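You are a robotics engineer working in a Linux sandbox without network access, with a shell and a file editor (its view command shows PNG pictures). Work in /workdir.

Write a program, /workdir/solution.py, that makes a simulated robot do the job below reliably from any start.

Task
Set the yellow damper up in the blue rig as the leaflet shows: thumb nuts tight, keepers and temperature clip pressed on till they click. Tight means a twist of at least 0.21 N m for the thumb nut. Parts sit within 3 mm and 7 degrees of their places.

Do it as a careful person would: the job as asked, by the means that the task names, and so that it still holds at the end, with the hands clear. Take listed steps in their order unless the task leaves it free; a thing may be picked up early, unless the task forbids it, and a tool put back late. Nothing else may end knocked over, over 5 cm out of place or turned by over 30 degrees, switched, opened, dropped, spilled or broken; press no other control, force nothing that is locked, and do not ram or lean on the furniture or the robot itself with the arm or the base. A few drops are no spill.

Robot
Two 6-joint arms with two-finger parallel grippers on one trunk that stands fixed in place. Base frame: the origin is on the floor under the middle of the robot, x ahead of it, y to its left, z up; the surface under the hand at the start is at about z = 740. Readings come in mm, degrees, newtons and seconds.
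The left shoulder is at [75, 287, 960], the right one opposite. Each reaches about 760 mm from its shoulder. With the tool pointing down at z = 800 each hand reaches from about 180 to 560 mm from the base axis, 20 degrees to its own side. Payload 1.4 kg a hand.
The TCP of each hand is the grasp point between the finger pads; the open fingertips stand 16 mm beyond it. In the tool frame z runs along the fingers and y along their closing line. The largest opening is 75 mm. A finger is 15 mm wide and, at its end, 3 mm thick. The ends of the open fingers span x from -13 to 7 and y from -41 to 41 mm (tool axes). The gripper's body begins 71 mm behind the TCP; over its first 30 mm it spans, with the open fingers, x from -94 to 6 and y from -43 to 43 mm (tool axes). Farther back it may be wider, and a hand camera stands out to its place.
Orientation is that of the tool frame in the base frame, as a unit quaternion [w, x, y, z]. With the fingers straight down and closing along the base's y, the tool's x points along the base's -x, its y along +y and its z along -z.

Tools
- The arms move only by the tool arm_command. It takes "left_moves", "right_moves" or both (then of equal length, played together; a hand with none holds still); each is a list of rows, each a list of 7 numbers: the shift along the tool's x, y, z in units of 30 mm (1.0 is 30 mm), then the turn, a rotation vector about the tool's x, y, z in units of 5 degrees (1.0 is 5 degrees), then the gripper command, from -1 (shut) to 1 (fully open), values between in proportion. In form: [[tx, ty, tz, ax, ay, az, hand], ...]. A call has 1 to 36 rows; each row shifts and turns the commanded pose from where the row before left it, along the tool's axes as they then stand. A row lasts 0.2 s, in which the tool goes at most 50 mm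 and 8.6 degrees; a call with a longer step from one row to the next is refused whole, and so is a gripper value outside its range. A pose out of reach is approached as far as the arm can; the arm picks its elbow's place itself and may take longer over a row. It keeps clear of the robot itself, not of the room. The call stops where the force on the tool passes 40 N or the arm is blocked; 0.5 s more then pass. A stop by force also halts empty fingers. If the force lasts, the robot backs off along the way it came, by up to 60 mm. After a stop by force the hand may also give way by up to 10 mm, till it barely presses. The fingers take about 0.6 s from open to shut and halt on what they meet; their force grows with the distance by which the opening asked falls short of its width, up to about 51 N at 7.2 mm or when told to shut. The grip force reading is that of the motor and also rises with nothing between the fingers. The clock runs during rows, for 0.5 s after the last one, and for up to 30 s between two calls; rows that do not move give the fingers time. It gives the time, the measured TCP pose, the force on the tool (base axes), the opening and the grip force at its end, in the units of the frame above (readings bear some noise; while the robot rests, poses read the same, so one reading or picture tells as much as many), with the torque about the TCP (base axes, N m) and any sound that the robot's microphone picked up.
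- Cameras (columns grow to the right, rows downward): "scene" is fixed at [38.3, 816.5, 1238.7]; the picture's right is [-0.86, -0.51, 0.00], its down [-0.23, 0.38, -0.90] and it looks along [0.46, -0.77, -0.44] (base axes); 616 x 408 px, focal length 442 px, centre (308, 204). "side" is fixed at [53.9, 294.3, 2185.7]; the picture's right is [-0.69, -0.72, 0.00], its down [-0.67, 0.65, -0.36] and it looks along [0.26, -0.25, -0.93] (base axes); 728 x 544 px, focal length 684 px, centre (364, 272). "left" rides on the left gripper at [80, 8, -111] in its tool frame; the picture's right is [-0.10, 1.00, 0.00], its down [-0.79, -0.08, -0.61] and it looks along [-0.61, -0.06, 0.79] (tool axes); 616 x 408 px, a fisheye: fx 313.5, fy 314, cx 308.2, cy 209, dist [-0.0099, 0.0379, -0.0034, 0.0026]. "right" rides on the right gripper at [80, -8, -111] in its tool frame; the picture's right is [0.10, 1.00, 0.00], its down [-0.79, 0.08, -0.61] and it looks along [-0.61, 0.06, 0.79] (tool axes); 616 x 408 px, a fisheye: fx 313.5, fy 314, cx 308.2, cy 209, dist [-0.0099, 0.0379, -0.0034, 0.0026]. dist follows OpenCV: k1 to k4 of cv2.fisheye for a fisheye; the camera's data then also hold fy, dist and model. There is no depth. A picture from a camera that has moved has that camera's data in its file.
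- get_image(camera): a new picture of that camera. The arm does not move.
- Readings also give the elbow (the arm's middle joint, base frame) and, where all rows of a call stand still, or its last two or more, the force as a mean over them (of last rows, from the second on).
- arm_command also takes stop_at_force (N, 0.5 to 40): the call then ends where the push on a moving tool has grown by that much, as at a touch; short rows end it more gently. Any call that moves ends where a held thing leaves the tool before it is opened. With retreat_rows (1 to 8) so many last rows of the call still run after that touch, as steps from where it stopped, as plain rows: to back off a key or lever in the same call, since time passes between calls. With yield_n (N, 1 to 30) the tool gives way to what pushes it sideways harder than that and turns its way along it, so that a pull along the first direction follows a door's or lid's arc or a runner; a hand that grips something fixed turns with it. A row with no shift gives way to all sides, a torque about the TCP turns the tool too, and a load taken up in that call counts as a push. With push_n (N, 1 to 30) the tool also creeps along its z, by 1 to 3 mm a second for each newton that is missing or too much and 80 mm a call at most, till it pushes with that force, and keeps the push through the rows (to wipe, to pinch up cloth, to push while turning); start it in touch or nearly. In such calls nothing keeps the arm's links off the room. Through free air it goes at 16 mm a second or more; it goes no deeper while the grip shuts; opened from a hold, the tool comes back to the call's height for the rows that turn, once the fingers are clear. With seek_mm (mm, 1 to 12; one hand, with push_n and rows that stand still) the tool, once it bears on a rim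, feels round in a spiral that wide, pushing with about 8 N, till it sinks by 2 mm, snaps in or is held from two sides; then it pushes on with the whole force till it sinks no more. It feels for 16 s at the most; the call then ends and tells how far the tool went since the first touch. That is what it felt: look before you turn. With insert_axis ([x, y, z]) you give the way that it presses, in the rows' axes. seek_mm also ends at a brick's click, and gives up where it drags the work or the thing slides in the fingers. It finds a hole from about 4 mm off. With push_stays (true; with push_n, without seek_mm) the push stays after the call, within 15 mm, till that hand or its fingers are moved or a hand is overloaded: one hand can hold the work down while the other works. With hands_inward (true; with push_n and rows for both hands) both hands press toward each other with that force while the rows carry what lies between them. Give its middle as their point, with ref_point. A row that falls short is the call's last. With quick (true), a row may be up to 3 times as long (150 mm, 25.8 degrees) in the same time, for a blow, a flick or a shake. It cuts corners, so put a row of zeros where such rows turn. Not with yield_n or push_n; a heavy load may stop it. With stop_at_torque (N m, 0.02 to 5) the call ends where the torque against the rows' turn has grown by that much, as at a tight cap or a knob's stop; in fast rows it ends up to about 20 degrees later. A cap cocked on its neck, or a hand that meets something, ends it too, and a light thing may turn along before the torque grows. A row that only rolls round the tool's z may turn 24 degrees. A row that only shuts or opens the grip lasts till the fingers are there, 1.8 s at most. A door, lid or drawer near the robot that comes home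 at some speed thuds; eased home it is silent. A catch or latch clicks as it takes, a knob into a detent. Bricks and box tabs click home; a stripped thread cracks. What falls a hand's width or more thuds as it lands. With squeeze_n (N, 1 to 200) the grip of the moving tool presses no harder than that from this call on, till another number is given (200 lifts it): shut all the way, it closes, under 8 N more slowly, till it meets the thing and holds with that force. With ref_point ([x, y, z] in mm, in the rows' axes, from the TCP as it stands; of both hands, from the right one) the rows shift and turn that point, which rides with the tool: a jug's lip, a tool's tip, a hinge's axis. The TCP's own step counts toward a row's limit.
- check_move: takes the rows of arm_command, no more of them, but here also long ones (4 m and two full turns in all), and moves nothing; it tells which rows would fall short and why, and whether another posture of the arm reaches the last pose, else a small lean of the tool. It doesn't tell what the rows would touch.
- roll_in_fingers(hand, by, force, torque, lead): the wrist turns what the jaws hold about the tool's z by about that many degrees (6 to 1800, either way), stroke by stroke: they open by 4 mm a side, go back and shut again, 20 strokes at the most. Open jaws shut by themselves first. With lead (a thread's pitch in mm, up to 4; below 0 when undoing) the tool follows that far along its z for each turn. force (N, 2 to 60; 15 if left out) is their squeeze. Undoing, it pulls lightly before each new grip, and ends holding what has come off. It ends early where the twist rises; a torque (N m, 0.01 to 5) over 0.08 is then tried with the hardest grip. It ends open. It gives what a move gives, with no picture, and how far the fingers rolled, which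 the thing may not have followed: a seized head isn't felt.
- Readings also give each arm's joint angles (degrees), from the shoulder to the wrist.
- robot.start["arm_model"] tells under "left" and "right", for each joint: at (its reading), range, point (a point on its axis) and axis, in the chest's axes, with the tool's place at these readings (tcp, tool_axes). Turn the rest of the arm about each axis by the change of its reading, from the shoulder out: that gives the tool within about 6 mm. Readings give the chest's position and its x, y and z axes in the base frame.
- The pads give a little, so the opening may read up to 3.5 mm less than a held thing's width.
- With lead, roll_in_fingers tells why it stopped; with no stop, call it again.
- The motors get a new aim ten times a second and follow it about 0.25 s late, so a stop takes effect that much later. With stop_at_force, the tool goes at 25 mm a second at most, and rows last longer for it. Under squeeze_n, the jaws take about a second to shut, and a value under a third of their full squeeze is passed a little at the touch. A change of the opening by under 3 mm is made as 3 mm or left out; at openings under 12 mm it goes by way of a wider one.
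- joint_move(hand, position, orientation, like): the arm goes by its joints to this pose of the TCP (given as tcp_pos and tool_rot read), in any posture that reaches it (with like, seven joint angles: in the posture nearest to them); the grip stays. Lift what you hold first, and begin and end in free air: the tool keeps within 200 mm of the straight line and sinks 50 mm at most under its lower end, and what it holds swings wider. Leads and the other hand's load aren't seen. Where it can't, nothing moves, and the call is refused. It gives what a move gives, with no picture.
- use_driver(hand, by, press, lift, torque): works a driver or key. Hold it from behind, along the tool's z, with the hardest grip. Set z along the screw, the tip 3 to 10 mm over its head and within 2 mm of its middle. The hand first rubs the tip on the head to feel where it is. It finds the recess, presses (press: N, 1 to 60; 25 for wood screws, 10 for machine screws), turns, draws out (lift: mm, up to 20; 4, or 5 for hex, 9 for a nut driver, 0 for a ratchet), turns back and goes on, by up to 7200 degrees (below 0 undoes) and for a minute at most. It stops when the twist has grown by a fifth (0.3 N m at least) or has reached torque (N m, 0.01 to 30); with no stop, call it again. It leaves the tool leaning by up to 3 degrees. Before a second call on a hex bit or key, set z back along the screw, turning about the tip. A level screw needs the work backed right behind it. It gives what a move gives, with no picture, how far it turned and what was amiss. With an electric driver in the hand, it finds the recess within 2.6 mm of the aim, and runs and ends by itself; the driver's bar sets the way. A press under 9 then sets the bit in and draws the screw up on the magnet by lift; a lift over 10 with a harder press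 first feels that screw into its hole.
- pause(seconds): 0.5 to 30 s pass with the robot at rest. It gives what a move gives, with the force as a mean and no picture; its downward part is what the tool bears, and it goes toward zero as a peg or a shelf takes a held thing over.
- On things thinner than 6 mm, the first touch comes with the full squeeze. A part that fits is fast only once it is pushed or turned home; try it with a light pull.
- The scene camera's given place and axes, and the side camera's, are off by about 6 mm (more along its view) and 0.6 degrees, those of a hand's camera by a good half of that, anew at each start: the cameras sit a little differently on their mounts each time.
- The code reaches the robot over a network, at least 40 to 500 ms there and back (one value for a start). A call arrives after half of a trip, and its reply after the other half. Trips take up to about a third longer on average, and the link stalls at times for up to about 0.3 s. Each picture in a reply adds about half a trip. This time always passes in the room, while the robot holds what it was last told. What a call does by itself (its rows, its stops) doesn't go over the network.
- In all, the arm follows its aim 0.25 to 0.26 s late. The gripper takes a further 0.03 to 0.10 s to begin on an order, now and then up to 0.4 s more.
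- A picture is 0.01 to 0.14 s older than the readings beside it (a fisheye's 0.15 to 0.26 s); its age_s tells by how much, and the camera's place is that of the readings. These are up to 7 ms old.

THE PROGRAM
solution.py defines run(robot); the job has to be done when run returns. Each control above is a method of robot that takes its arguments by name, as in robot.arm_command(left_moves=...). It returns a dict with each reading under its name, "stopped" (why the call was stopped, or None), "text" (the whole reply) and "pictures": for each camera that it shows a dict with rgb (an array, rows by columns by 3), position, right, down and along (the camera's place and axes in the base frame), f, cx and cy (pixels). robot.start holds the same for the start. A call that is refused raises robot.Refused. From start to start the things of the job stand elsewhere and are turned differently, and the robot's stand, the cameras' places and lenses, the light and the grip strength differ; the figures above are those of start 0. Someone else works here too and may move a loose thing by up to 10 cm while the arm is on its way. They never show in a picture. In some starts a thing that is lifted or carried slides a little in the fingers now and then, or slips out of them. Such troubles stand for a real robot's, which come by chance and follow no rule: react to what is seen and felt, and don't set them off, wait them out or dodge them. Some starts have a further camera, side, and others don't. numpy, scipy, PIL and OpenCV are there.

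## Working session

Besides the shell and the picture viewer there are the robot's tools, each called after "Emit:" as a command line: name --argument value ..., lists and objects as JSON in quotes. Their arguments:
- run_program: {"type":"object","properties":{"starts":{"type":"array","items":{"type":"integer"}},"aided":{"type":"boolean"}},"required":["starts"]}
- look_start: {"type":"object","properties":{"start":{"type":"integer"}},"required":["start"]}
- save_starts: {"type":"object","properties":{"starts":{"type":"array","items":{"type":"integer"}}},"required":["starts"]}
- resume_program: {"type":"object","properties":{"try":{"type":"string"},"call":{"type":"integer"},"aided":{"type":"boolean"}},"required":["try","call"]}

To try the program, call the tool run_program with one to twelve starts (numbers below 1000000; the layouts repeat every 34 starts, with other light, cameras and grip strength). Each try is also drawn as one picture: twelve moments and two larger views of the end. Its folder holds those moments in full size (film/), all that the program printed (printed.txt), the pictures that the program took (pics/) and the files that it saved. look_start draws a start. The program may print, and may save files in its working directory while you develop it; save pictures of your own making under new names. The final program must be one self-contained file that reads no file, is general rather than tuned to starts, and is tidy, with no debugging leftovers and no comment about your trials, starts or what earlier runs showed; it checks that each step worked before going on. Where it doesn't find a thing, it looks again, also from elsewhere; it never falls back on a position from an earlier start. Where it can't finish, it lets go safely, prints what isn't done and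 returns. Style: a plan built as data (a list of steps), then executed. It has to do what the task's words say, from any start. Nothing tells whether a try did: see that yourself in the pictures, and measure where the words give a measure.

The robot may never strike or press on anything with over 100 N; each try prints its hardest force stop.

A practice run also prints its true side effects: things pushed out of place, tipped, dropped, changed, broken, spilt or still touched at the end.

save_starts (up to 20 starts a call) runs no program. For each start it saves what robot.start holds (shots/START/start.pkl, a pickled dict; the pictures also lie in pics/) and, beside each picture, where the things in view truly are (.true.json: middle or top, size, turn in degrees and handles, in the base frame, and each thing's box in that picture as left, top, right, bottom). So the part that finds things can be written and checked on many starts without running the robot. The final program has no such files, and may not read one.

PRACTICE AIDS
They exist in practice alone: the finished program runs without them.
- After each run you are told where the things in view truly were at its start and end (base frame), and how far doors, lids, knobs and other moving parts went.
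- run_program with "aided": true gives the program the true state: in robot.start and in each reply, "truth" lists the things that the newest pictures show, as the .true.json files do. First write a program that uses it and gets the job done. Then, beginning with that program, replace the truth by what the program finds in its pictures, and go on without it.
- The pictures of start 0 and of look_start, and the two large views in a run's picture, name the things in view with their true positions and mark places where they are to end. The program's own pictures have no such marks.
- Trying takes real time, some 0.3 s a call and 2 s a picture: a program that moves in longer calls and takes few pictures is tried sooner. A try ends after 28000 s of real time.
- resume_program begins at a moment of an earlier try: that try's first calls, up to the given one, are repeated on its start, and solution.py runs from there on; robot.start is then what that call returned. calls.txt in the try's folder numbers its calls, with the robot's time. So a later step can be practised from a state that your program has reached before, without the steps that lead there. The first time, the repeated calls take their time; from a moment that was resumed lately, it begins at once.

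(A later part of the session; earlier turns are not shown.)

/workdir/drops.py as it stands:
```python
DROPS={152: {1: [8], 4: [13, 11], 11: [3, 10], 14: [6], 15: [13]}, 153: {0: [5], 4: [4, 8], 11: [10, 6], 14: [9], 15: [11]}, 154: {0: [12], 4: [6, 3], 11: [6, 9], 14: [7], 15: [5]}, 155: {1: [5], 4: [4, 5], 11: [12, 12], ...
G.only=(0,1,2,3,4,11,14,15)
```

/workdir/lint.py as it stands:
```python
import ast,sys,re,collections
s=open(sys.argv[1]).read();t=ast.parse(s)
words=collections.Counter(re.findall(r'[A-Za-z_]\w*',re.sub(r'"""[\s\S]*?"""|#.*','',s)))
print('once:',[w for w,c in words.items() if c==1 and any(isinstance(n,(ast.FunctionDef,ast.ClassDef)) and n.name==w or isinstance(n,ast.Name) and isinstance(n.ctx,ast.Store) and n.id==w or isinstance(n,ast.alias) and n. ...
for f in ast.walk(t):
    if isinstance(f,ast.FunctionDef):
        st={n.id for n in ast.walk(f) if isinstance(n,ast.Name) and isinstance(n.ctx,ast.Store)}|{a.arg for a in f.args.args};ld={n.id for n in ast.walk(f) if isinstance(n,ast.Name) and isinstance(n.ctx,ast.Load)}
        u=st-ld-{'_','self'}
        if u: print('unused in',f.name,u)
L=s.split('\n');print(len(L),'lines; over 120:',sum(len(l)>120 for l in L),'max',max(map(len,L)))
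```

```bash
cd /workdir && sed -n 195,502p src/l_fitter.py; cat src/m_run.py
```

```text
        """Looks for a part on its pins, then about where it was last, then all over the table."""
        kind, place = thing.kind, thing.pose[:3, 3]
        if thing in self.loose:
            self.loose.remove(thing)
        if thing.handled:
            self.dropped.add(kind)
        if kind is step.kind and norm(place[:2] - step.seat[:2]) < 60:
            thing = Thing(kind, self.goal_on_bases(step, step.goal), True)
            if self.sight_on_pins(self.inspect_on_rig(self.nearest_hand(place), thing), thing, step):
                self.loose.append(thing)
        for area in (place[:2, None] + (-150, 150), TOP):
            if kind in self.missing():
                self.search(area, kind, kind in self.dropped)
        self.dropped.intersection_update(self.missing())

    def sight_loose(self, thing, hand, over):
        """Finds a thing's exact pose, from the pose over it or else from where it shows better."""
        near, wide = covariance((0.8, 0.8, 0.6, 0, 0, thing.spin)), covariance((5, 5, 0.6, 0, 0, 4 * thing.spin))
        for elsewhere in (False, True):
            for view in self.inspect(hand, thing.middle) if elsewhere else [hand.look()]:
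                if elsewhere:
                    self.travel(hand, over)
                fit = surest_fit([view], thing, thing.pose[:3, 3], near, wide, self.bodies(thing))
                seen = nudged(thing.pose, fit.step)
                hidden = view.hidden(apply(thing.pose, thing.kind.shape.points), self.bodies(thing), 1.5).mean()
                note("pick look", view, [(thing.kind.shape, seen)], fit, hidden)
                if fit.support > 0.5 and thing.apart(seen) > 8:
                    thing.pose, self.doubtful = seen, None
                    raise Setback("it has shifted")
                if fit.support > thing.kind.plainly and thing.apart(seen) <= 8 and (elsewhere or hidden < 0.5):
                    return seen
        raise Setback("it isn't where it was")

    def take_hold(self, thing, transfer):
        hand, self.doubtful = transfer.hand, thing
        hand.opening = min(transfer.width + 2 * GAP, FULL_OPENING)
        line, clear = approach(thing, transfer)
        over = hand.within_reach(shifted(thing.pose @ transfer.grasp, (clear + 16) * line))
        self.shunned.append((hand, over))
        self.travel(hand, over)
        seen = self.sight_loose(thing, hand, over)
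        thing.pose, thing.handled, tool = seen, True, seen @ transfer.grasp
        self.grip = grip = Grip(hand, thing, inverse(transfer.grasp), transfer.width)
        for far, tolerance in ((clear, (1.2, 1.2, 4, 2, 2, 1.5)), (0, (1.2, 1.2, 1.3, 1.5, 1.5, 1.5))):
            hand.slide(shifted(tool, far * line), hold=1)
            hand.home_in(shifted(tool, far * line), FINGER_END, tolerance)
        if thing.kind is WASHER and apply(transfer.grasp, FINGER_END)[2] > 6.5:
            hand.dip(FINGER_END, apply(tool, FINGER_END)[2] - 4)  # the fingertips rest on what it lies flat on
        hand.set_grip(0, 1)
        note("shut", hand.width, transfer.width, difference(hand.pose @ frame(FINGER_END), tool @ frame(FINGER_END)))
        if abs(hand.width + 1 - transfer.width) > 3.5:
            hand.set_grip(min(transfer.width + 2 * GAP, FULL_OPENING), 2)
            raise Setback("the fingers didn't shut on it as they should")
        pinch = inverse(hand.pose) @ tool @ frame(FINGER_END)
        squared = np.r_[-pinch[1, 3] * Y, np.degrees(np.cross(pinch[:3, 1], Y))]
        grip.held = grip.taken = nudged(inverse(hand.pose) @ seen, squared, pinch[:3, 3])
        grip.width = hand.width
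        return grip

    def carry(self, grip, pose):
        """Lifts the held thing and takes it to well over a pose."""
        hand, height = grip.hand, max(grip.give + 4, 20)
        hand.slide(hand.within_reach(shifted(hand.pose, 30 * Z)), 6, lead=grip.bearing)
        grip.check()
        self.travel(hand, hand.within_reach(grip.tool_for(shifted(pose, height * Z))), grip)

    def set_down(self, grip, pose):
        self.carry(grip, pose)
        try:
            self.sight_held(grip.hand.look(), grip)
            self.dip_onto(grip, pose, 3, 1.0)
        finally:
            self.let_go(grip)
        grip.thing.pose = frame((*grip.thing.pose[:2, 3], pose[2, 3]), pose[:3, :3])
        self.doubtful = grip.thing if grip.thing.tumbled else None

    def put_aside(self, grip):
        """Sets the held thing down on the table wherever that is easiest."""
        terrain, grasps = self.terrain(grip.thing), grip.grasps
        places = [grip.origin, *resting_places(grip.thing, grip.thing.kind.rests, terrain, [grip.origin[:3, 3]])]
        costs = np.array([grasp_costs(grip.hand, grasps, place, terrain)[:, 0] for place in places])
        place, turned = np.unravel_index(costs.argmin(), costs.shape)
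        self.set_down(grip, places[place] @ grasps.poses[turned, 0] @ grip.held)

    def let_go(self, grip):
        hand = grip.hand
        hand.relax()
        grip.thing.pose, self.grip = grip.pose, None
        hand.set_grip(min(grip.width + 2 * GAP + 1, FULL_OPENING), 2)
        hand.slide(shifted(hand.pose, 30 * Z), 6)

    def sight_held(self, view, grip):
        """Finds how the thing sits in the fingers. Returns whether it is made out there."""
        grip.check()
        tool, kind = grip.hand.pose, grip.thing.kind
        pose, about = tool @ grip.taken, apply(tool, FINGER_END)
        near, wide = covariance((0.8, 0.5, 0.8, 0.5, 1.5, 0.5), tool), covariance((4, 0.5, 4, 1, 8, 1), tool)
        fit = surest_fit([view], Thing(kind, pose), about, near, wide)
        if fit.support < 0.25:
            slides = [nudged(pose, np.r_[-fall * Z, swing * tool[:3, 1]], about)
                      for fall in np.arange(0, grip.give + 8, 6) for swing in range(-45, 46, 15)]
            fits = [(fit_edges([view], [(kind.shape, slid)], about, wide), slid) for slid in slides]
            fit, pose = max([(fit, pose), *(pair for pair in fits if pair[0].support > 0.4 and pair[0].count > 30)],
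                            key=lambda pair: pair[0].support)
        grip.held = inverse(tool) @ nudged(pose, fit.step, about)
        note("held", view, [(kind.shape, grip.pose)], fit)
        change = difference(grip.held, grip.taken)
        if norm(apply(grip.held @ inverse(grip.taken), FINGER_END) - FINGER_END) > 3 or norm(change[3:]) > 5:
            grip.taken = grip.held
        return fit.support > 0.18

    def sight_base(self, view, rig, base):
        """Finds how far a placed part has shifted within its play."""
        others = [(shape, rig @ pose) for shape, pose in self.bodies(base)[1:]]
        pose = rig @ base.pose
        fit = fit_edges([view], [(base.kind.shape, pose)], pose[:3, 3], (1, 0.5, 0, 0, 0, 1), others, (4, 2, 2))
        if fit.support > 0.3:
            base.pose = inverse(rig) @ nudged(pose, fit.step)
        note("base", view, [(base.kind.shape, rig @ base.pose)], fit)

    def goal_on_bases(self, step, target):
        """The target, moved along with the parts that carry it."""
        bases = [thing for thing in self.placed if thing.kind in step.bases]
        if not bases:
            return target
        seats = np.array([step_for(base.kind).seat for base in bases])
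        shifts = (np.array([base.pose[:3, 3] for base in bases]) - seats) * (1, 1, 0)
        spin = np.degrees(np.polyfit(seats[:, 1], -shifts[:, 0], 1)[0]) if len(bases) > 1 else 0
        return nudged(target, np.r_[shifts.mean(0), 0, 0, spin])

    def sight_goal(self, grip, step, target):
        """From one picture: where the held thing has to go, as the arm's readings have it."""
        view, taken = grip.hand.look(), grip.taken
        if not self.sight_held(view, grip):
            raise Setback("it isn't to be made out in the fingers")
        if grip.taken is not taken:
            tool = shifted(grip.tool_for(target), 4 * (step.finish == "rest") * Z)  # it may drop the last bit
            grasps = Grasps(step.kind, [inverse(step.goal) @ tool], [grip.width], [0])
            if goal_costs(grip.hand, grasps, step, self.terrain(grip.thing))[0][0, 0] > CRAMPED:
                raise Setback("it has slid too far in the fingers")
        rig = self.sight_rig(view)
        for base in self.placed:
            if base.kind in step.bases:
                self.sight_base(view, rig, base)
        return rig @ self.goal_on_bases(step, target)

    def hover(self, grip, pose, sideways, upward):
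        tool = grip.tool_for(pose)
        grip.hand.slide(tool, hold=1)
        grip.hand.home_in(tool, grip.held[:3, 3], tolerances(grip.thing.kind, sideways, upward))

    def dip_onto(self, grip, pose, depth, sideways=0.45):
        """From just above, lowers the held thing through a pose. Returns how far below it it got."""
        hand, point = grip.hand, grip.held[:3, 3]
        line = hand.dip_line(point)[0]
        self.hover(grip, shifted(pose, -3.5 * line), 1.0, 2)
        hand.home_in(grip.tool_for(shifted(pose, (pose[2, 3] - max(grip.pose[2, 3], pose[2, 3] + 1.5)) * line)), point,
                     tolerances(grip.thing.kind, sideways, 1.5))
        note("over", difference(grip.pose, pose), line)
        return pose[2, 3] - hand.dip(point, pose[2, 3] - depth)

    def thread_on(self, grip, step, transfer):
        """Starts a held thing on its pins. Returns its goal, as the arm's readings have it."""
        hand, target, lift = grip.hand, transfer.target, step.entry - step.seat[2]
        self.carry(grip, shifted(target, lift * Z))
        self.hover(grip, shifted(self.sight_goal(grip, step, target), (lift + 6) * Z), 1.5, 3)
        for hop in HOPS:
            goal = self.sight_goal(grip, step, target)
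            sight = (grip.pose - hand.pose @ hand.mount)[:3, 3] * (1, 1, 0)
            goal = shifted(goal, step.stride * (hop[0] * sight + hop[1] * np.cross(Z, sight)) / norm(sight))
            self.listen()
            sunk = self.dip_onto(grip, shifted(goal, lift * Z), 8)
            note("dipped", sunk, difference(grip.pose, goal), hand.force)
            entered = sunk > 4 and norm((grip.pose - goal)[:2, 3]) < step.play + 1.2
            if self.catches_thread(grip, transfer.stroke) if step.finish == "screw" else entered or self.clicked:
                return goal
            hand.slide(shifted(hand.pose, (goal[2, 3] + lift + 7 - grip.pose[2, 3]) * Z))
        raise Setback("it wouldn't go on")

    def lower(self, grip, step, goal, transfer):
        """Slides a thing down its pins. The damper and the clip have so much play that they are set down by sight."""
        high = grip.pose[2, 3] - goal[2, 3]
        if step.kind is DAMPER and high > 6 or step.kind is CLIP and not self.clicked:
            self.hover(grip, shifted(goal, 6 * Z), 1, 2)
            self.dip_onto(grip, self.sight_goal(grip, step, transfer.target), 2)
        elif high > 4 or step.finish == "rest":
            grip.hand.slide(grip.tool_for(shifted(goal, (step.drop - 2) * Z)), 4, 2, touching=True)
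        note("down", difference(grip.pose, goal), grip.hand.force)
        if norm((grip.pose - goal)[:2, 3]) > 8:
            raise Setback("it has gone beside its pin")

    def shake_in(self, bush):
        """Moves the damper's eye to and fro under a bush that has stopped on its rim, for the bush to drop in."""
        damper, step = next(thing for thing in self.placed if thing.kind is DAMPER), step_for(DAMPER)
        transfer = plan_transfer(self.hands, damper, step, self.terrain(damper), self.shunned)
        if not transfer:
            raise Setback("no hand can take the damper")
        note("shake", transfer.hand.name, transfer.cost, apply(transfer.grasp, FINGER_END))
        grip = self.take_hold(damper, transfer)
        hand, goal = grip.hand, self.sight_goal(grip, step, step.goal)
        goal = shifted(goal, (grip.pose[2, 3] - goal[2, 3]) * Z)
        pivot = max(apply(goal, DAMPER.eyes), key=lambda eye: norm(eye - bush.pose[:3, 3]))
        poses = [nudged(goal, np.array([0, 2.5 * np.sin(phase), 0, 0, 0, 1.1 * np.sin(9 * phase)]), pivot)
                 for phase in np.linspace(0, 2 * np.pi, 2 * MOST_ROWS)]
        path = hand.joints_for(np.array([hand.pose] + [grip.tool_for(pose) for pose in poses]))
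        note("before", difference(grip.pose, goal))
        hand.follow(path[1:] + hand.joints - path[0], touching=True, lead=0.7 * grip.bearing)
        note("shaken", difference(grip.pose, goal), hand.force)
        self.let_go(grip)
        damper.pose, self.doubtful = self.goal_on_bases(step, step.goal), bush

    def press_home(self, grip, step, goal, transfer):
        """Presses a thing on, harder each time, till it clicks."""
        self.lower(grip, step, goal, transfer)
        hand, joints = grip.hand, grip.hand.joints
        for force in PUSHES:
            hand.push(joints, force, grip.held[:3, 3])
            note("push", force, hand.heard, difference(grip.pose, goal), hand.force)
            if self.clicked:
                return
            grip.check()
        raise Setback("it didn't click")

    def is_pinned(self, grip):
        """Tries by a light push sideways whether the held thing is on a pin."""
        hand, tool, before = grip.hand, grip.hand.pose, grip.pose
        hand.slide(shifted(tool, (0, 11, 1.5)), hold=2, touching=True)
        moved = grip.pose[1, 3] - before[1, 3]
        note("pushed sideways", difference(grip.pose, before))
        hand.slide(shifted(tool, (moved > 5) * 2 * Z), hold=1, touching=True)
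        return moved < 5

    def catches_thread(self, grip, stroke):
        """Gives a nut a first turn on its pin. Returns whether it has caught."""
        hand, centre = grip.hand, grip.pose[:3, 3]
        lead = 3 * leads_to_press(hand.side, hand.joints + hand.offsets, grip.held[:3, 3])
        hand.wheel(hand.pose, centre, 0, -min(stroke, 45), touching=True, lead=lead,
                   may_stop=True, stop_at_torque=TIGHT)
        return self.is_pinned(grip)

    def screw_down(self, grip, step, goal, transfer):
        """Turns a nut that has caught its thread, stroke by stroke, till two strokes running stop at the twist."""
        hand, stroke, turned, stops = grip.hand, transfer.stroke, 0, 0
        first = min(grip.pose[2, 3], step.entry - 1) - step.seat[2]
        while turned < MOST_TURNING:
            left = max(first - THREAD_PITCH * turned / 360, 0)
            nut = shifted(goal, left * Z)
            tool, centre = grip.tool_for(nut), nut[:3, 3]
            hand.relax()
            hand.set_grip(grip.width + 2 * GAP, 1)
            hand.wheel(tool, centre, wrap(yaw_of(grip.pose) - yaw_of(nut)), 0, hold=2)
            hand.set_grip(0, 1)
            grip.check()
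            stopped = hand.wheel(tool, centre, 0, -stroke, 7.5 if left > 1 else 2.5 if stops else 4, touching=True,
                                 may_stop=True, stop_at_torque=TIGHT)
            angle = abs(wrap(yaw_of(nut) - yaw_of(grip.pose)))
            turned += angle
            stops = stops + 1 if stopped and "torque" in stopped else 0
            note("stroke", angle, stopped, turned, hand.torque, grip.pose[:3, 3] - centre, hand.heard)
            if stops > 1 and angle < 30:
                return
        raise Setback("it doesn't get tight")

    def inspect_on_rig(self, hand, thing):
        """Two views of a thing on the rig: from two sides, or of the two ends of a long one."""
        return [self.set_right(view) for eye in thing.eyes
                for view in self.inspect(hand, eye + 15 * Z, 2 // len(thing.eyes))]

    def sight_on_pins(self, views, thing, step):
        """Fits a thing at each height from its seat to the top of its pins. Returns whether it is there."""
        spin = 0 if thing.kind.symmetry == ROUND else 1.5
        near, others = covariance((0.7 + spin / 2, 0.7 + spin / 2, 1.5, 0.5, 0.5, spin)), self.bodies(thing)
        tries = [Thing(thing.kind, shifted(thing.pose, z * Z)) for z in np.arange(0, step.entry - step.seat[2] + 3, 3)]
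        fits = [fit_edges(views, [one.body], one.pose[:3, 3], near, others, (6, 3, 2)) for one in tries]
        if spin:
            fits[0] = surest_fit(views, thing, thing.pose[:3, 3], near, covariance((4, 4, 1, 2, 3, 2)), others)
        best = np.argmax([fit.support + 0.03 * (fit is fits[0]) for fit in fits])
        thing.pose = nudged(tries[best].pose, fits[best].step)
        for view in views:
            note("after", view, [thing.body], fits[best], [round(fit.support, 2) for fit in fits])
        behind = fit_edges(views, others, thing.middle, (0.6, 0.6, 0.3, 0, 0, 0), (), (3, 2), thing.body)
        note("there", fits[best].support, behind.support, colour_share(views, thing, others))
        return fits[best].support > max(0.3, behind.support) and colour_share(views, thing, others) > 0.25

    def confirm(self, thing, step, goal, hand):
        """Checks by sight that a thing sits in its place."""
        seats = apply(goal, thing.kind.eyes)
        for close_by in (norm((seats - apply(hand.pose, FINGER_END))[:, :2]).max() < 50, False):
            thing.pose = goal
            views = [self.set_right(hand.look())] if close_by else self.inspect_on_rig(hand, thing)
            there, off = self.sight_on_pins(views, thing, step), thing.eyes - seats
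            if there and norm(off[:, :2]).max() < step.play and np.abs(off[:, 2]).max() < 2.8:
                thing.pose, self.doubtful = flat(*thing.pose[:2, 3], goal[2, 3], yaw_of(thing.pose)), None
                self.loose.remove(thing)
                self.placed.append(thing)
                return
        raise Setback("it doesn't sit in its place")

    def stand_down(self, step):
        """Lets go of anything still held, and takes the hands clear."""
        self.doubtful = None
        for _ in range(3):
            with contextlib.suppress(Setback):
                self.put_right(step)
                self.park()
                return


def run(robot):
    fitter, to_do = Fitter(robot), list(STEPS)
    try:
        fitter.survey()
        while to_do and fitter.carry_out(to_do[0]):
            print("done:", to_do.pop(0).label)
    except (Setback, robot.Refused) as trouble:
        print("gave up:", trouble)
    fitter.stand_down((to_do or STEPS)[0])
    for step in to_do:
        print("NOT done:", step.label)
```

```bash
cd /workdir && python mk.py release && python lint.py solution.py; for s in 152 154 165; do echo "=== $s"; grep -E "SETBACK|again|drag|aside|made out|^\[[0-9 ]+\] ==|STEP|on top" runs/050_start$s/log.txt | cut -c1-260 | sed -n 1,70p; done
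```

```text
once: ['numpy', '__post_init__', 'run']
2327 lines; over 120: 0 max 120
=== 152
[84 162] == load cell on its pad left 6.72 9.60 True 0.00 pitch 25.00 at [ 0.  0. 36.] [116.21 405.49   0.  ]
[119 255] STEP 0 ok cpu 10.47 [([465.0, 206.0, 795.0], -90.0, 0, [760.0, 831.0])]
[119 255] == crosshead on the carriage right 4.41 9.60 True 0.00 pitch 20.00 at [ 0.  0. 36.] [  68.08 -343.75    0.  ]
[139 298] SETBACK forced drop
[171 360] made out [(array([  14.16, -322.53,   28.  ]), 90, 0.49, 0.85), (array([  19.13, -326.58,   28.  ]), 90, 0.42, 0.87), (array([  17.77, -327.55,   28.  ]), 90, 0.41, 0.86), (array([  15.51, -321.55,   28.  ]), 90, 0.38, 0.85), (array([  17.36, -327.92
[171 360] again crosshead [(array([  14.16, -322.53,   28.  ]), 90)] [([467.0, -276.0, 768.0], -144.0, 90, [740.0, 796.0])]
[171 360] == crosshead on the carriage right 27.17 9.60 False 0.00 pitch 38.38 at [ 0.  0. 46.] [  32.69 -325.46   28.  ]
[196 433] == crosshead on the carriage right 3.67 56.00 True 0.00 pitch 5.00 at [  0. -12.  14.] [-141.3 -216.4    0. ]
[227 485] STEP 1 ok cpu 41.91 [([465.0, -88.0, 795.0], -90.0, 0, [760.0, 831.0])]
[227 485] == spacer on the load cell pin left 7.07 29 True 0.00 pitch -15.00 at [ 0.  0. 11.] [-227.73  233.07    0.  ]
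[257 543] STEP 2 ok cpu 5.13 [([465.0, 174.0, 786.0], -151.0, 0, [780.0, 792.0]), ([314.0, -118.0, 746.0], 72.0, 0, [740.0, 752.0])]
[257 543] == spacer on the crosshead pin right 2.68 29 True 0.00 pitch 15.00 at [ 0.  0. 11.] [-151.24 -146.24   -0.  ]
[284 597] STEP 3 ok cpu 5.75 [([465.0, 174.0, 786.0], -151.0, 0, [780.0, 792.0]), ([465.0, -76.0, 786.0], 40.0, 0, [780.0, 792.0])]
[284 597] == damper on both pins left 7.65 36 True 0.00 pitch 19.80 at [-0.42 55.   15.03] [-223.49   52.97    0.  ]
[300 633] SETBACK forced drop
[345 739] made out [(array([-111.08,   32.62,   19.48]), 30, 0.54, 0.85), (array([-112.82,   32.45,   19.48]), 30, 0.44, 0.83), (array([-111.55,   32.56,   19.71]), 0, 0.47, 0.84), (array([-109.95,   32.63,   18.  ]), 90, 0.43, 0.86), (array([-113.41,   32.48,
[345 739] again damper [(array([-111.02,   32.61,   19.48]), 30)] [([353.0, 43.0, 758.0], -88.0, 30, [733.0, 782.0])]
[345 739] aside sensor [-124.21   21.62    0.  ] None
[345 739] drag damper [-111.02   32.61   19.48] None
[345 739] SETBACK no hand could take it
[379 854] made out [(array([-111.15,   32.63,   19.48]), 30, 0.55, 0.83), (array([-112.85,   32.5 ,   19.48]), 30, 0.47, 0.81), (array([-110.43,   32.57,   18.  ]), 90, 0.45, 0.84), (array([-112.  ,   32.5 ,   19.71]), 0, 0.47, 0.82), (array([-113.89,   32.45,
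[379 854] again damper [(array([-111.15,   32.63,   19.48]), 30)] [([353.0, 43.0, 758.0], -88.0, 30, [733.0, 782.0])]
[379 854] aside sensor [-124.21   21.62    0.  ] None
[379 854] drag damper [-111.15   32.63   19.48] None
[379 854] SETBACK no hand could take it
[411 960] made out [(array([-111.11,   32.65,   19.48]), 30, 0.55, 0.82), (array([-111.11,   32.65,   19.48]), 30, 0.55, 0.82), (array([-111.8 ,   32.51,   19.71]), 0, 0.47, 0.81), (array([-112.66,   32.58,   19.48]), 30, 0.43, 0.8), (array([-110.09,   32.64, 
[411 960] again damper [(array([-111.11,   32.65,   19.48]), 30)] [([353.0, 43.0, 758.0], -88.0, 30, [733.0, 782.0])]
[411 960] aside sensor [-124.21   21.62    0.  ] None
[411 960] drag damper [-111.11   32.65   19.48] None
[411 960] SETBACK no hand could take it
[439 1043] made out [(array([-111.13,   32.72,   19.48]), 30, 0.55, 0.81), (array([-112.63,   32.54,   19.48]), 30, 0.43, 0.78), (array([-110.08,   32.64,   18.  ]), 90, 0.44, 0.82), (array([-111.86,   32.63,   19.71]), 0, 0.45, 0.79), (array([-113.5 ,   32.51
[439 1043] again damper [(array([-111.13,   32.72,   19.48]), 30)] [([353.0, 43.0, 758.0], -88.0, 30, [733.0, 782.0])]
[439 1043] aside sensor [-124.21   21.62    0.  ] None
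[439 1043] drag damper [-111.13   32.72   19.48] None
[439 1043] SETBACK no hand could take it
[471 1152] made out [(array([-111.15,   32.68,   19.48]), 30, 0.56, 0.81), (array([-112.74,   32.57,   19.48]), 30, 0.41, 0.79), (array([-112.18,   32.56,   19.71]), 0, 0.44, 0.79), (array([-110.17,   32.68,   18.  ]), 90, 0.41, 0.82), (array([-113.58,   32.55
[471 1152] again damper [(array([-111.15,   32.67,   19.48]), 30)] [([353.0, 43.0, 758.0], -88.0, 30, [733.0, 782.0])]
[471 1152] aside sensor [-124.21   21.62    0.  ] None
[471 1152] drag damper [-111.15   32.67   19.48] None
[471 1152] SETBACK no hand could take it
[503 1256] made out [(array([-111.05,   32.6 ,   19.48]), 30, 0.54, 0.85), (array([-112.75,   32.47,   19.48]), 30, 0.45, 0.84), (array([-111.56,   32.53,   19.71]), 0, 0.46, 0.85), (array([-109.91,   32.6 ,   18.  ]), 90, 0.45, 0.87), (array([-113.37,   32.46
[503 1256] again damper [(array([-111.06,   32.59,   19.48]), 30)] [([353.0, 43.0, 758.0], -88.0, 30, [733.0, 782.0])]
[503 1256] aside sensor [-124.21   21.62    0.  ] None
[503 1256] drag damper [-111.06   32.59   19.48] None
[503 1256] SETBACK no hand could take it
[535 1362] made out [(array([-111.15,   32.61,   19.48]), 30, 0.55, 0.81), (array([-111.77,   32.54,   19.71]), 0, 0.46, 0.8), (array([-110.09,   32.57,   18.  ]), 90, 0.43, 0.83), (array([-112.71,   32.54,   19.48]), 30, 0.41, 0.8), (array([-111.77,   32.54, 
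[535 1362] again damper [(array([-111.16,   32.61,   19.48]), 30)] [([353.0, 43.0, 758.0], -88.0, 30, [733.0, 782.0])]
[535 1362] aside sensor [-124.21   21.62    0.  ] None
[535 1362] drag damper [-111.16   32.61   19.48] None
[535 1362] SETBACK no hand could take it
[568 1469] made out [(array([-111.17,   32.71,   19.48]), 30, 0.56, 0.82), (array([-112.67,   32.62,   19.48]), 30, 0.45, 0.81), (array([-112.01,   32.59,   19.71]), 0, 0.46, 0.81), (array([-110.19,   32.71,   18.  ]), 90, 0.43, 0.84), (array([-113.69,   32.57
[568 1469] again damper [(array([-111.17,   32.71,   19.48]), 30)] [([353.0, 43.0, 758.0], -88.0, 30, [733.0, 782.0])]
[568 1469] aside sensor [-124.21   21.62    0.  ] None
[568 1469] drag damper [-111.17   32.71   19.48] None
[568 1469] SETBACK no hand could take it
[597 1558] made out [(array([-111.22,   32.81,   19.48]), 30, 0.55, 0.8), (array([-112.89,   32.65,   19.48]), 30, 0.42, 0.79), (array([-112.33,   32.69,   19.71]), 0, 0.45, 0.78), (array([-110.48,   32.73,   18.  ]), 90, 0.4, 0.81), (array([-113.88,   32.61, 
[597 1558] again damper [(array([-111.22,   32.81,   19.48]), 30)] [([353.0, 43.0, 758.0], -88.0, 30, [733.0, 782.0])]
[597 1558] aside sensor [-124.21   21.62    0.  ] None
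[597 1558] drag damper [-111.22   32.81   19.48] None
[597 1558] SETBACK no hand could take it
[597 1558] STEP 4 FAILED cpu 608.75 [([353.0, 43.0, 758.0], -88.0, 30, [733.0, 782.0])]
[597 1558] aside damper [-120.45   14.85    2.41] None
[597 1558] drag sensor [-123.78   44.58    9.99] None
[597 1558] SETBACK no hand could take it
[613 1610] again sensor [(array([-170.61,   48.4 ,    9.99]), 0)] [([297.0, 54.0, 748.0], -83.0, 0, [740.0, 756.0])]
[613 1610] == sensor on its studs left 4.92 16 True 0.00 pitch -5.00 at [ 0.  5. 13.] [-167.78   25.61   -0.  ]
[625 1629] SETBACK forced drop
[670 1731] made out [(array([-154.12,   32.47,    9.99]), 0, 0.63, 0.86), (array([-155.64,   46.48,    9.99]), 0, 0.48, 0.78), (array([-153.4 ,   26.63,    4.21]), 180, 0.4, 0.81), (array([-155.18,   42.41,    4.21]), 180, 0.38, 0.76), (array([-153.13,   31.77
[670 1731] again sensor [(array([-154.12,   32.46,    9.99]), 0)] [([313.0, 38.0, 748.0], -84.0, 0, [740.0, 756.0])]
[670 1731] == sensor on its studs right 10.39 16 True 0.00 pitch 35.00 at [ 0.  5. 13.] [-151.69    9.63   -0.  ]
=== 154
[84 150] == load cell on its pad left 3.87 36.00 True 0.00 pitch 0.00 at [ 0. 32. 14.] [-203.52  344.26    0.  ]
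[100 203] SETBACK forced drop
[132 256] made out [(array([-105.49,  285.72,   22.8 ]), 96, 0.51, 0.81), (array([-102.07,  281.47,   23.45]), 84, 0.44, 0.74), (array([-106.57,  284.83,   22.77]), 96, 0.44, 0.75), (array([-103.14,  280.6 ,   23.37]), 84, 0.43, 0.77), (array([-98.88, 290.15, 
[132 256] again load cell [(array([-105.49,  285.72,   22.8 ]), 96)] [([395.0, 380.0, 760.0], -140.0, 97, [734.0, 785.0])]
[132 256] == load cell on its pad left 28.50 9.60 False 0.00 pitch 51.18 at [ 0.  0. 36.] [-121.84  255.71   21.78]
[156 328] == load cell on its pad left 3.52 36.00 True 0.00 pitch 5.00 at [ 0. 32. 14.] [-160.8  339.1    0. ]
[182 372] STEP 0 ok cpu 46.75 [([515.0, 256.0, 795.0], -90.0, 0, [760.0, 831.0])]
[182 372] == crosshead on the carriage right 23.09 9.60 False 0.00 pitch 40.00 at [ 0.  0. 46.] [ 156.62 -219.4    -0.  ]
[206 436] == crosshead on the carriage right 3.90 56.00 True 0.00 pitch 20.00 at [  0. -12.  14.] [ -79.04 -379.9     0.  ]
[251 511] STEP 1 ok cpu 17.98 [([515.0, -37.0, 795.0], -90.0, 0, [760.0, 831.0])]
[251 511] == spacer on the load cell pin left 4.33 29 True 0.00 pitch 5.00 at [0.  0.  9.5] [-248.37  256.24    0.  ]
[292 584] STEP 2 ok cpu 4.94 [([514.0, 224.0, 786.0], 31.0, 0, [780.0, 792.0]), ([363.0, -5.0, 746.0], -168.0, 0, [740.0, 752.0])]
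[292 584] == spacer on the crosshead pin right 3.18 29 True 0.00 pitch 25.00 at [ 0.  0. 11.] [-152.29  -83.13    0.  ]
[322 639] STEP 3 ok cpu 4.76 [([514.0, 224.0, 786.0], 31.0, 0, [780.0, 792.0]), ([516.0, -25.0, 786.0], 168.0, 0, [780.0, 792.0])]
[322 639] aside keeper [ 91.55 -29.94  -0.  ] [-160.  -80.    0.]
[343 682] SETBACK forced drop
[384 783] made out [(array([  19.92, -212.3 ,   69.28]), 90, 0.14, 0.36), (array([   5.59, -240.51,   71.44]), 54, 0.25, 0.3), (array([  20.08, -221.07,   69.28]), 90, 0.11, 0.55), (array([  22.76, -213.93,   66.86]), 0, 0.13, 0.47), (array([ -15.4 , -218.04, 
[396 815] made out [(array([ -18.83, -177.63,   71.95]), 59, 0.23, 0.42), (array([ -18.8 , -195.58,   70.84]), 180, 0.13, 0.54), (array([ -20.6 , -198.13,   66.86]), 0, 0.13, 0.52), (array([  -9.1 , -177.92,   73.9 ]), 164, 0.26, 0.11)]
[408 842] made out [(array([  7.36, -77.46,  24.03]), 161, 0.34, 0.13), (array([  4.13, -75.18,  19.36]), 0, 0.25, 0.18), (array([  6.8 , -43.85,  22.44]), 141, 0.36, 0.08), (array([ 15.34, -58.68,  24.89]), 132, 0.23, 0.24), (array([  7.98, -75.2 ,  19.36]), 
[494 1011] made out [(array([115.15, -48.53,   7.78]), 90, 0.49, 0.47), (array([115.38, -48.47,   7.78]), 90, 0.48, 0.49), (array([114.95, -48.49,   7.78]), 90, 0.5, 0.47), (array([110.52, -50.75,  10.13]), 102, 0.48, 0.55), (array([114.2 , -50.84,  10.01]), 1
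[494 1011] again keeper [(array([-268.05, -256.71,    5.36]), 0), (array([110.52, -50.75,  10.13]), 102)] [([628.0, 27.0, 748.0], 137.0, 90, [737.0, 759.0])]
[494 1011] aside keeper [106.25 -53.81  11.23] [-156.97  252.39   10.29]
[511 1072] SETBACK something is in the hand's way
[547 1154] made out [(array([128.19, -56.46,   7.04]), 92, 0.63, 0.49), (array([128.2 , -56.46,   7.04]), 92, 0.63, 0.49), (array([125.09, -58.62,   7.78]), 90, 0.42, 0.54), (array([127.01, -58.88,   6.56]), 64, 0.51, 0.58), (array([125.53, -56.46,  10.51]), 1
[547 1154] again keeper [(array([-268.05, -256.71,    5.36]), 0), (array([128.2 , -56.46,   7.04]), 92)] [([641.0, 19.0, 748.0], -40.0, 90, [737.0, 759.0])]
[547 1154] == damper on both pins left 5.69 36 True 0.00 pitch 25.00 at [ 0. 45. 15.] [-230.36  -34.18    0.  ]
[558 1178] SETBACK forced drop
[594 1259] made out [(array([-199.45,  -28.09,   19.71]), 0, 0.69, 0.76), (array([-197.52,  -27.98,   18.  ]), 90, 0.45, 0.77), (array([-199.5 ,  -28.12,   19.85]), 1, 0.69, 0.76), (array([-199.5 ,  -28.12,   19.85]), 1, 0.69, 0.76), (array([-199.51,  -28.12, 
[594 1259] again damper [(array([-199.5 ,  -28.12,   19.85]), 1)] [([317.0, 33.0, 758.0], -86.0, 0, [740.0, 776.0])]
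[594 1259] == damper on both pins left 7.60 36 True 0.00 pitch 9.59 at [-0.28 55.   18.96] [-198.79  -45.71    0.13]
[652 1373] STEP 4 ok cpu 164.80 [([515.0, 98.0, 802.0], -90.0, 0, [784.0, 820.0])]
[652 1373] == sensor on its studs left 7.69 16 True 0.00 pitch -5.00 at [ 0.  5. 13.] [-142.5    91.21    0.  ]
[666 1399] SETBACK forced drop
[698 1455] made out [(array([-149.31,   59.63,    8.  ]), 90, 0.5, 0.91), (array([-145.09,   59.3 ,    8.  ]), 90, 0.48, 0.91), (array([-147.28,   59.31,    4.21]), 180, 0.48, 0.83), (array([-148.09,   43.28,    4.21]), 180, 0.46, 0.76), (array([-147.29,   59.
[698 1455] again sensor [(array([-147.36,   59.42,    5.74]), 179)] [([369.0, 160.0, 748.0], 87.0, 90, [740.0, 756.0])]
[698 1455] == sensor on its studs left 212.52 5 False 0.00 pitch -0.04 at [  1.71 -34.     3.3 ] [-146.02   82.36   15.71]
[709 1504] SETBACK it isn't where it was
[737 1550] made out [(array([-216.79,   86.86,    8.  ]), 90, 0.52, 0.84), (array([-212.53,   86.7 ,    8.  ]), 90, 0.52, 0.85), (array([-214.81,   87.14,    9.99]), 0, 0.49, 0.77), (array([-214.56,   87.04,    6.31]), 178, 0.58, 0.78), (array([-214.76,   77.3
[737 1550] again sensor [(array([-214.56,   87.04,    6.31]), 178)] [([301.0, 188.0, 748.0], 89.0, 90, [740.0, 756.0])]
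[737 1550] == sensor on its studs left 207.44 5 False 0.00 pitch -0.10 at [  2.35 -34.     3.59] [-214.45  110.03   16.25]
[750 1592] SETBACK stopped in row 1 (left hand): the held thing left the tool; the commanded pose is now the measured one
[782 1640] made out [(array([-220.73,   84.99,    8.  ]), 90, 0.55, 0.88), (array([-224.98,   84.93,    8.  ]), 90, 0.52, 0.87), (array([-222.83,   84.77,    4.21]), 180, 0.45, 0.79), (array([-222.94,   85.14,    9.99]), 0, 0.5, 0.79), (array([-222.68,   75.47
[782 1640] again sensor [(array([-220.73,   84.99,    8.  ]), 90)] [([292.0, 186.0, 748.0], 91.0, 90, [740.0, 756.0])]
[782 1640] == sensor on its studs left 128.11 5 False 0.00 pitch 4.75 at [  4.76 -34.     9.55] [-231.03  107.81    8.  ]
[791 1676] SETBACK something is in the hand's way
[822 1726] made out [(array([-223.03,   85.01,    9.99]), 0, 0.44, 0.79), (array([-223.17,   91.27,    6.31]), 180, 0.51, 0.79), (array([-223.18,   91.29,    6.31]), 180, 0.51, 0.79), (array([-223.12,   91.22,    9.99]), 0, 0.43, 0.78), (array([-225.79,   91.2
[822 1726] again sensor [(array([-223.18,   91.29,    6.31]), 180)] [([292.0, 186.0, 748.0], 91.0, 90, [740.0, 756.0])]
[822 1726] == sensor on its studs left 221.00 5 False 0.00 pitch 4.59 at [  1.71 -34.     3.3 ] [-223.45  114.27   16.26]
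[846 1793] SETBACK it had to be tipped over
[874 1834] made out [(array([-236.33,   96.11,    9.99]), 0, 0.56, 0.84), (array([-233.92,   95.8 ,    8.  ]), 90, 0.47, 0.91), (array([-236.22,   95.28,    4.21]), 180, 0.45, 0.82), (array([-233.23,  111.82,    8.  ]), 90, 0.45, 0.85), (array([-238.03,   95.9
[874 1834] again sensor [(array([-236.33,   96.11,    9.99]), 0)] [([278.0, 151.0, 748.0], -92.0, 180, [740.0, 756.0])]
[874 1834] == sensor on its studs left 6.11 16 True 0.00 pitch -5.00 at [ 0.  5. 13.] [-237.2    73.17    0.  ]
[890 1868] SETBACK forced drop
[931 1946] made out [(array([-155.47,    6.55,    8.  ]), 90, 0.54, 0.9), (array([-151.24,    7.26,    8.  ]), 90, 0.52, 0.9), (array([-153.41,    6.9 ,    5.82]), 180, 0.56, 0.83), (array([-153.41,    7.01,    9.99]), 0, 0.47, 0.83), (array([-154.69,   15.96,
[931 1946] again sensor [(array([-153.41,    6.9 ,    5.82]), 180)] [([365.0, 62.0, 748.0], -82.0, 90, [740.0, 756.0])]
[931 1946] == sensor on its studs left 206.13 5 False 0.00 pitch 4.87 at [  1.71 -34.     3.3 ] [-150.15  -15.8    15.88]
[945 1990] SETBACK something is in the hand's way
[976 2041] made out [(array([-146.3 ,    6.4 ,    6.01]), 179, 0.56, 0.84), (array([-146.29,    6.41,    5.98]), 179, 0.56, 0.84), (array([-148.37,    6.03,    8.  ]), 90, 0.46, 0.91), (array([-148.58,   22.29,    5.98]), 179, 0.56, 0.8), (array([-146.34,    6
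[976 2041] again sensor [(array([-146.3 ,    6.4 ,    6.01]), 179)] [([372.0, 62.0, 748.0], -82.0, 90, [740.0, 756.0])]
[976 2041] == sensor on its studs left 210.76 5 False 0.00 pitch 4.68 at [  1.71 -34.     3.3 ] [-143.17  -16.35   16.  ]
[995 2091] SETBACK stopped in row 1 (left hand): the force on the tool passed its limit at 40 N (the readings are from after the stop); the commanded pose is now the measured one
[1027 2144] made out [(array([-137.65,    6.99,    5.8 ]), 178, 0.59, 0.83), (array([-140.13,    6.78,    8.  ]), 90, 0.49, 0.89), (array([-139.67,   16.27,    5.76]), 178, 0.61, 0.8), (array([-135.72,    7.5 ,    8.  ]), 90, 0.47, 0.9), (array([-137.98,    7.
[1027 2144] again sensor [(array([-139.67,   16.27,    5.76]), 178)] [([382.0, 63.0, 748.0], -78.0, 90, [740.0, 756.0])]
[1027 2144] drag sensor [-139.67   16.27    5.76] ('left', array([-28.28, -28.28,   0.  ]))
[1032 2183] on top [-2.12  1.12 -2.39  0.41  0.74 -0.11]
[1033 2187] dragged [-23.1  -19.86  -1.68   2.47  -0.89   0.01] [ 3.8 -0.1  3.4]
[1035 2190] SETBACK it had to be dragged clear
[1064 2242] made out [(array([-156.53,  -12.46,    5.89]), 179, 0.51, 0.83), (array([-154.52,  -11.34,    8.  ]), 90, 0.4, 0.91), (array([-160.01,    2.31,    5.91]), 179, 0.51, 0.79), (array([-159.44,  -12.75,    9.37]), 85, 0.46, 0.9), (array([-156.81,  -11.
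[1064 2242] again sensor [(array([-156.53,  -12.46,    5.89]), 179)] [([364.0, 44.0, 748.0], -77.0, 90, [740.0, 756.0])]
[1064 2242] == sensor on its studs left 215.21 5 False 0.00 pitch -0.05 at [  1.71 -34.     3.3 ] [-151.39  -34.85   15.86]
=== 165
[84 176] == load cell on its pad left 5.23 9.60 True 0.00 pitch 15.00 at [ 0.  0. 36.] [ 79.22 332.23  -0.  ]
[95 225] SETBACK forced drop
[127 295] made out [(array([103.6 , 307.96,  12.84]), 0, 0.57, 0.91), (array([103.6 , 307.96,  12.84]), 0, 0.57, 0.91), (array([ 88.59, 305.04,  12.84]), 0, 0.27, 0.72), (array([ 88.59, 305.04,  12.84]), 0, 0.27, 0.72), (array([102.  , 310.84,  31.38]), 148, 0
[127 295] again load cell [(array([103.6 , 307.96,  12.84]), 0)] [([568.0, 335.0, 775.0], -169.0, 0, [740.0, 811.0])]
[127 295] == load cell on its pad left 5.05 9.60 True 0.00 pitch 15.00 at [ 0.  0. 36.] [ 72.45 302.13  -0.  ]
[162 378] STEP 0 ok cpu 36.41 [([465.0, 206.0, 795.0], -90.0, 0, [760.0, 831.0])]
[162 378] == crosshead on the carriage right 4.73 9.60 True 0.00 pitch 15.00 at [ 0.  0. 36.] [-180.05 -259.8     0.  ]
[198 454] STEP 1 ok cpu 5.21 [([465.0, -88.0, 795.0], -90.0, 0, [760.0, 831.0])]
[198 454] == spacer on the load cell pin left 2.55 29 True 0.00 pitch 20.00 at [ 0.  0. 11.] [ 77.61 215.24  -0.  ]
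[227 514] STEP 2 ok cpu 4.63 [([465.0, 175.0, 786.0], 180.0, 0, [780.0, 792.0]), ([200.0, -63.0, 746.0], 138.0, 0, [740.0, 752.0])]
[227 514] == spacer on the crosshead pin right 17.52 29 True 0.00 pitch -15.00 at [ 0.   0.  12.5] [-265.64  -90.87    0.  ]
[260 584] STEP 3 ok cpu 4.98 [([465.0, 175.0, 786.0], 180.0, 0, [780.0, 792.0]), ([465.0, -76.0, 786.0], 77.0, 0, [780.0, 792.0])]
[260 584] == damper on both pins left 6.92 36 True 0.00 pitch 25.00 at [ 0. 45. 15.] [-202.52  -20.09   -0.  ]
[273 617] SETBACK forced drop
[313 708] made out [(array([  6.79, -11.6 ,  34.65]), 29, 0.63, 0.75), (array([  6.79, -11.6 ,  34.66]), 29, 0.63, 0.75), (array([  5.18, -12.35,  33.48]), 30, 0.43, 0.77), (array([  6.79, -11.6 ,  34.66]), 29, 0.63, 0.75), (array([  4.31, -12.65,  32.  ]), 90
[313 708] again damper [(array([  6.79, -11.6 ,  34.66]), 29)] [([477.0, -1.0, 773.0], -69.0, 30, [747.0, 799.0])]
[313 708] == damper on both pins left 28.01 36 True 0.00 pitch 45.62 at [-2.12 50.   21.39] [  4.26 -31.67  17.63]
[336 787] SETBACK the fingers didn't shut on it as they should
[382 908] made out [(array([  5.87, -12.1 ,  34.45]), 29, 0.64, 0.78), (array([  5.87, -12.1 ,  34.45]), 29, 0.64, 0.78), (array([  6.98, -11.61,  32.  ]), 90, 0.46, 0.78), (array([  4.45, -12.71,  33.48]), 30, 0.44, 0.76), (array([  3.73, -12.92,  32.  ]), 90
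[382 908] again damper [(array([  5.87, -12.1 ,  34.45]), 29)] [([476.0, -1.0, 773.0], -69.0, 30, [747.0, 799.0])]
[382 908] == damper on both pins right 27.82 36 True 0.00 pitch 29.17 at [-2.12 30.   21.39] [  3.45 -32.21  17.47]
[399 974] SETBACK forced drop
[447 1103] made out [(array([20.45, -3.67, 33.18]), 60, 0.63, 0.78), (array([19.25, -4.46, 33.71]), 0, 0.45, 0.75), (array([20.45, -3.67, 33.19]), 60, 0.63, 0.78), (array([17.44, -5.12, 32.  ]), 90, 0.38, 0.78), (array([18.48, -4.78, 33.48]), 30, 0.39, 0.74), 
[447 1103] again damper [(array([20.45, -3.67, 33.19]), 60)] [([490.0, 7.0, 772.0], -68.0, 60, [746.0, 798.0])]
[447 1103] == damper on both pins left 68.19 36 False 0.00 pitch 8.05 at [-4.   30.   18.14] [ 11.36 -26.3   22.99]
[466 1172] SETBACK it had to be tipped over
[494 1228] made out [(array([ -0.89, 331.53,  18.  ]), 90, 0.59, 0.86), (array([  0.48, 328.13,  18.  ]), 90, 0.56, 0.86), (array([  0.09, 329.22,  19.48]), 30, 0.38, 0.81), (array([ -0.18, 330.03,  19.71]), 0, 0.39, 0.81), (array([ -0.5 , 330.77,  19.48]), 30
[494 1228] again damper [(array([ -0.89, 331.53,  18.  ]), 90)] [([481.0, 364.0, 758.0], 22.0, 90, [740.0, 776.0])]
[494 1228] == damper on both pins left 111.25 36 False 0.00 pitch -8.98 at [-3.6  30.   19.75] [ 22.82 319.84  18.  ]
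[514 1298] SETBACK it had to be tipped over
[542 1356] made out [(array([-201.09,   82.56,   19.48]), 30, 0.55, 0.82), (array([-201.02,   82.44,   18.97]), 29, 0.56, 0.82), (array([-201.02,   82.45,   18.97]), 29, 0.56, 0.82), (array([-198.51,   82.28,   18.  ]), 90, 0.42, 0.84), (array([-201.02,   82.4
[542 1356] again damper [(array([-201.02,   82.45,   18.98]), 29)] [([267.0, 128.0, 758.0], 82.0, 30, [733.0, 782.0])]
[542 1356] == damper on both pins left 25.35 36 True 0.00 pitch -15.12 at [-2.12 50.   21.39] [-189.17   98.67    1.8 ]
[582 1460] STEP 4 ok cpu 243.60 [([467.0, 48.0, 802.0], -90.0, 0, [784.0, 820.0])]
[582 1460] == sensor on its studs left 21.66 16 False 0.00 pitch 10.00 at [ 0. 20. 10.] [-130.6   -75.55    0.  ]
[603 1504] SETBACK forced drop
[643 1586] made out [(array([  9.7 , -34.49,  88.9 ]), 153, 0.29, 0.37)]
[655 1613] made out [(array([-117.66,  -61.31,    8.  ]), 90, 0.52, 0.86), (array([-121.8 ,  -61.84,    8.  ]), 90, 0.52, 0.85), (array([-119.28,  -61.88,    5.28]), 177, 0.54, 0.8), (array([-118.51,  -71.12,    4.21]), 180, 0.47, 0.7), (array([-122.47,  -55.5
[655 1613] again sensor [(array([-117.66,  -61.31,    8.  ]), 90)] [([343.0, -11.0, 748.0], 96.0, 90, [740.0, 756.0])]
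[655 1613] == sensor on its studs right 145.16 5 False 0.00 pitch 4.97 at [  2.98 -34.     7.69] [-130.11  -39.58    8.  ]
[671 1681] SETBACK something is in the hand's way
[704 1754] made out [(array([-112.81,  -59.74,    8.  ]), 90, 0.42, 0.89), (array([-115.38,  -53.33,    5.84]), 179, 0.51, 0.78), (array([-115.06,  -59.39,    9.99]), 0, 0.43, 0.78), (array([-115.38,  -53.31,    5.85]), 179, 0.51, 0.78), (array([-117.17,  -59.
[704 1754] again sensor [(array([-115.01,  -59.22,    5.9 ]), 179)] [([348.0, -9.0, 748.0], 94.0, 90, [740.0, 756.0])]
[704 1754] drag sensor [-115.01  -59.22    5.9 ] ('right', array([ -0., -40.,   0.]))
[711 1807] on top [-0.62 -1.47 -2.24 -0.6   0.36  1.05]
[712 1811] dragged [ -1.12 -28.39  -1.72   1.91   0.32   2.03] [2.  3.6 2.9]
[714 1815] SETBACK it had to be dragged clear
[756 1920] made out [(array([-115.7 ,  -68.46,    4.21]), 180, 0.47, 0.88), (array([-114.56,  -88.23,    4.21]), 180, 0.47, 0.84), (array([-117.39,  -74.85,    8.  ]), 90, 0.42, 0.96), (array([-113.47,  -68.67,    8.  ]), 90, 0.4, 0.96), (array([-115.51,  -73.
[756 1920] again sensor [(array([-115.7 ,  -68.46,    4.21]), 180)] [([348.0, -24.0, 748.0], 93.0, 90, [740.0, 756.0])]
[756 1920] drag sensor [-115.7   -68.46    4.21] ('right', array([ -0., -40.,   0.]))
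[761 1964] on top [-0.62 -1.55 -0.64 -0.3   0.17  0.09]
[762 1968] dragged [  0.71 -30.06  -0.07   1.93   0.2    0.41] [1.4 3.8 2.8]
[764 1972] SETBACK it had to be dragged clear
[798 2056] made out [(array([-112.33,  -93.93,    8.  ]), 90, 0.43, 0.91), (array([-116.63,  -94.18,    8.  ]), 90, 0.43, 0.91), (array([-114.72,  -93.25,    5.89]), 179, 0.52, 0.86), (array([-114.59,  -93.32,    9.99]), 0, 0.42, 0.85), (array([-114.15, -103.6
[798 2056] again sensor [(array([-114.72,  -93.25,    5.89]), 179)] [([349.0, -43.0, 748.0], 93.0, 90, [740.0, 756.0])]
[798 2056] drag sensor [-114.72  -93.25    5.89] ('right', array([ -0., -40.,   0.]))
[803 2099] on top [-2.33 -1.76 -2.67 -0.54  0.48 -0.24]
[804 2104] dragged [ -3.47 -30.61  -2.06   1.83   0.16   0.78] [0.9 4.5 2.1]
[806 2108] SETBACK it had to be dragged clear
[840 2196] made out [(array([-114.69, -108.75,    5.98]), 180, 0.52, 0.86), (array([-114.42, -112.86,    9.99]), 0, 0.45, 0.86), (array([-116.32, -114.94,    8.  ]), 90, 0.4, 0.93), (array([-112.11, -114.59,    8.  ]), 90, 0.41, 0.93), (array([-113.8 , -125.03
[840 2196] again sensor [(array([-114.44, -113.09,    5.96]), 180)] [([349.0, -64.0, 748.0], 93.0, 90, [740.0, 756.0])]
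[840 2196] drag sensor [-114.44 -113.09    5.96] ('right', array([ -0., -40.,   0.]))
[845 2238] on top [-3.62 -2.22 -2.59 -0.89  0.97 -0.19]
[846 2243] dragged [ -4.11 -30.56  -2.1    1.65   0.86   1.02] [1.3 3.1 2.6]
[848 2246] SETBACK it had to be dragged clear
[876 2305] made out [(array([-113.52, -134.91,    4.21]), 180, 0.42, 0.81), (array([-111.93, -134.85,    8.  ]), 90, 0.43, 0.89), (array([-116.06, -135.  ,    8.  ]), 90, 0.42, 0.88), (array([-113.46, -144.69,    6.44]), 179, 0.51, 0.79), (array([-113.99, -134
[876 2305] again sensor [(array([-113.46, -144.69,    6.44]), 179)] [([350.0, -84.0, 748.0], 93.0, 90, [740.0, 756.0])]
[876 2305] == sensor on its studs left 208.47 5 False 0.00 pitch 9.42 at [  1.71 -34.     3.3 ] [-112.48 -167.62   16.46]
[893 2364] SETBACK the fingers didn't shut on it as they should
[928 2441] made out [(array([-110.93, -130.33,    4.21]), 180, 0.41, 0.83), (array([-108.82, -130.37,    8.  ]), 90, 0.38, 0.95), (array([-110.39, -146.26,    4.21]), 180, 0.4, 0.76), (array([-111.1 , -128.8 ,    9.99]), 0, 0.4, 0.84), (array([-113.09, -130.54
```

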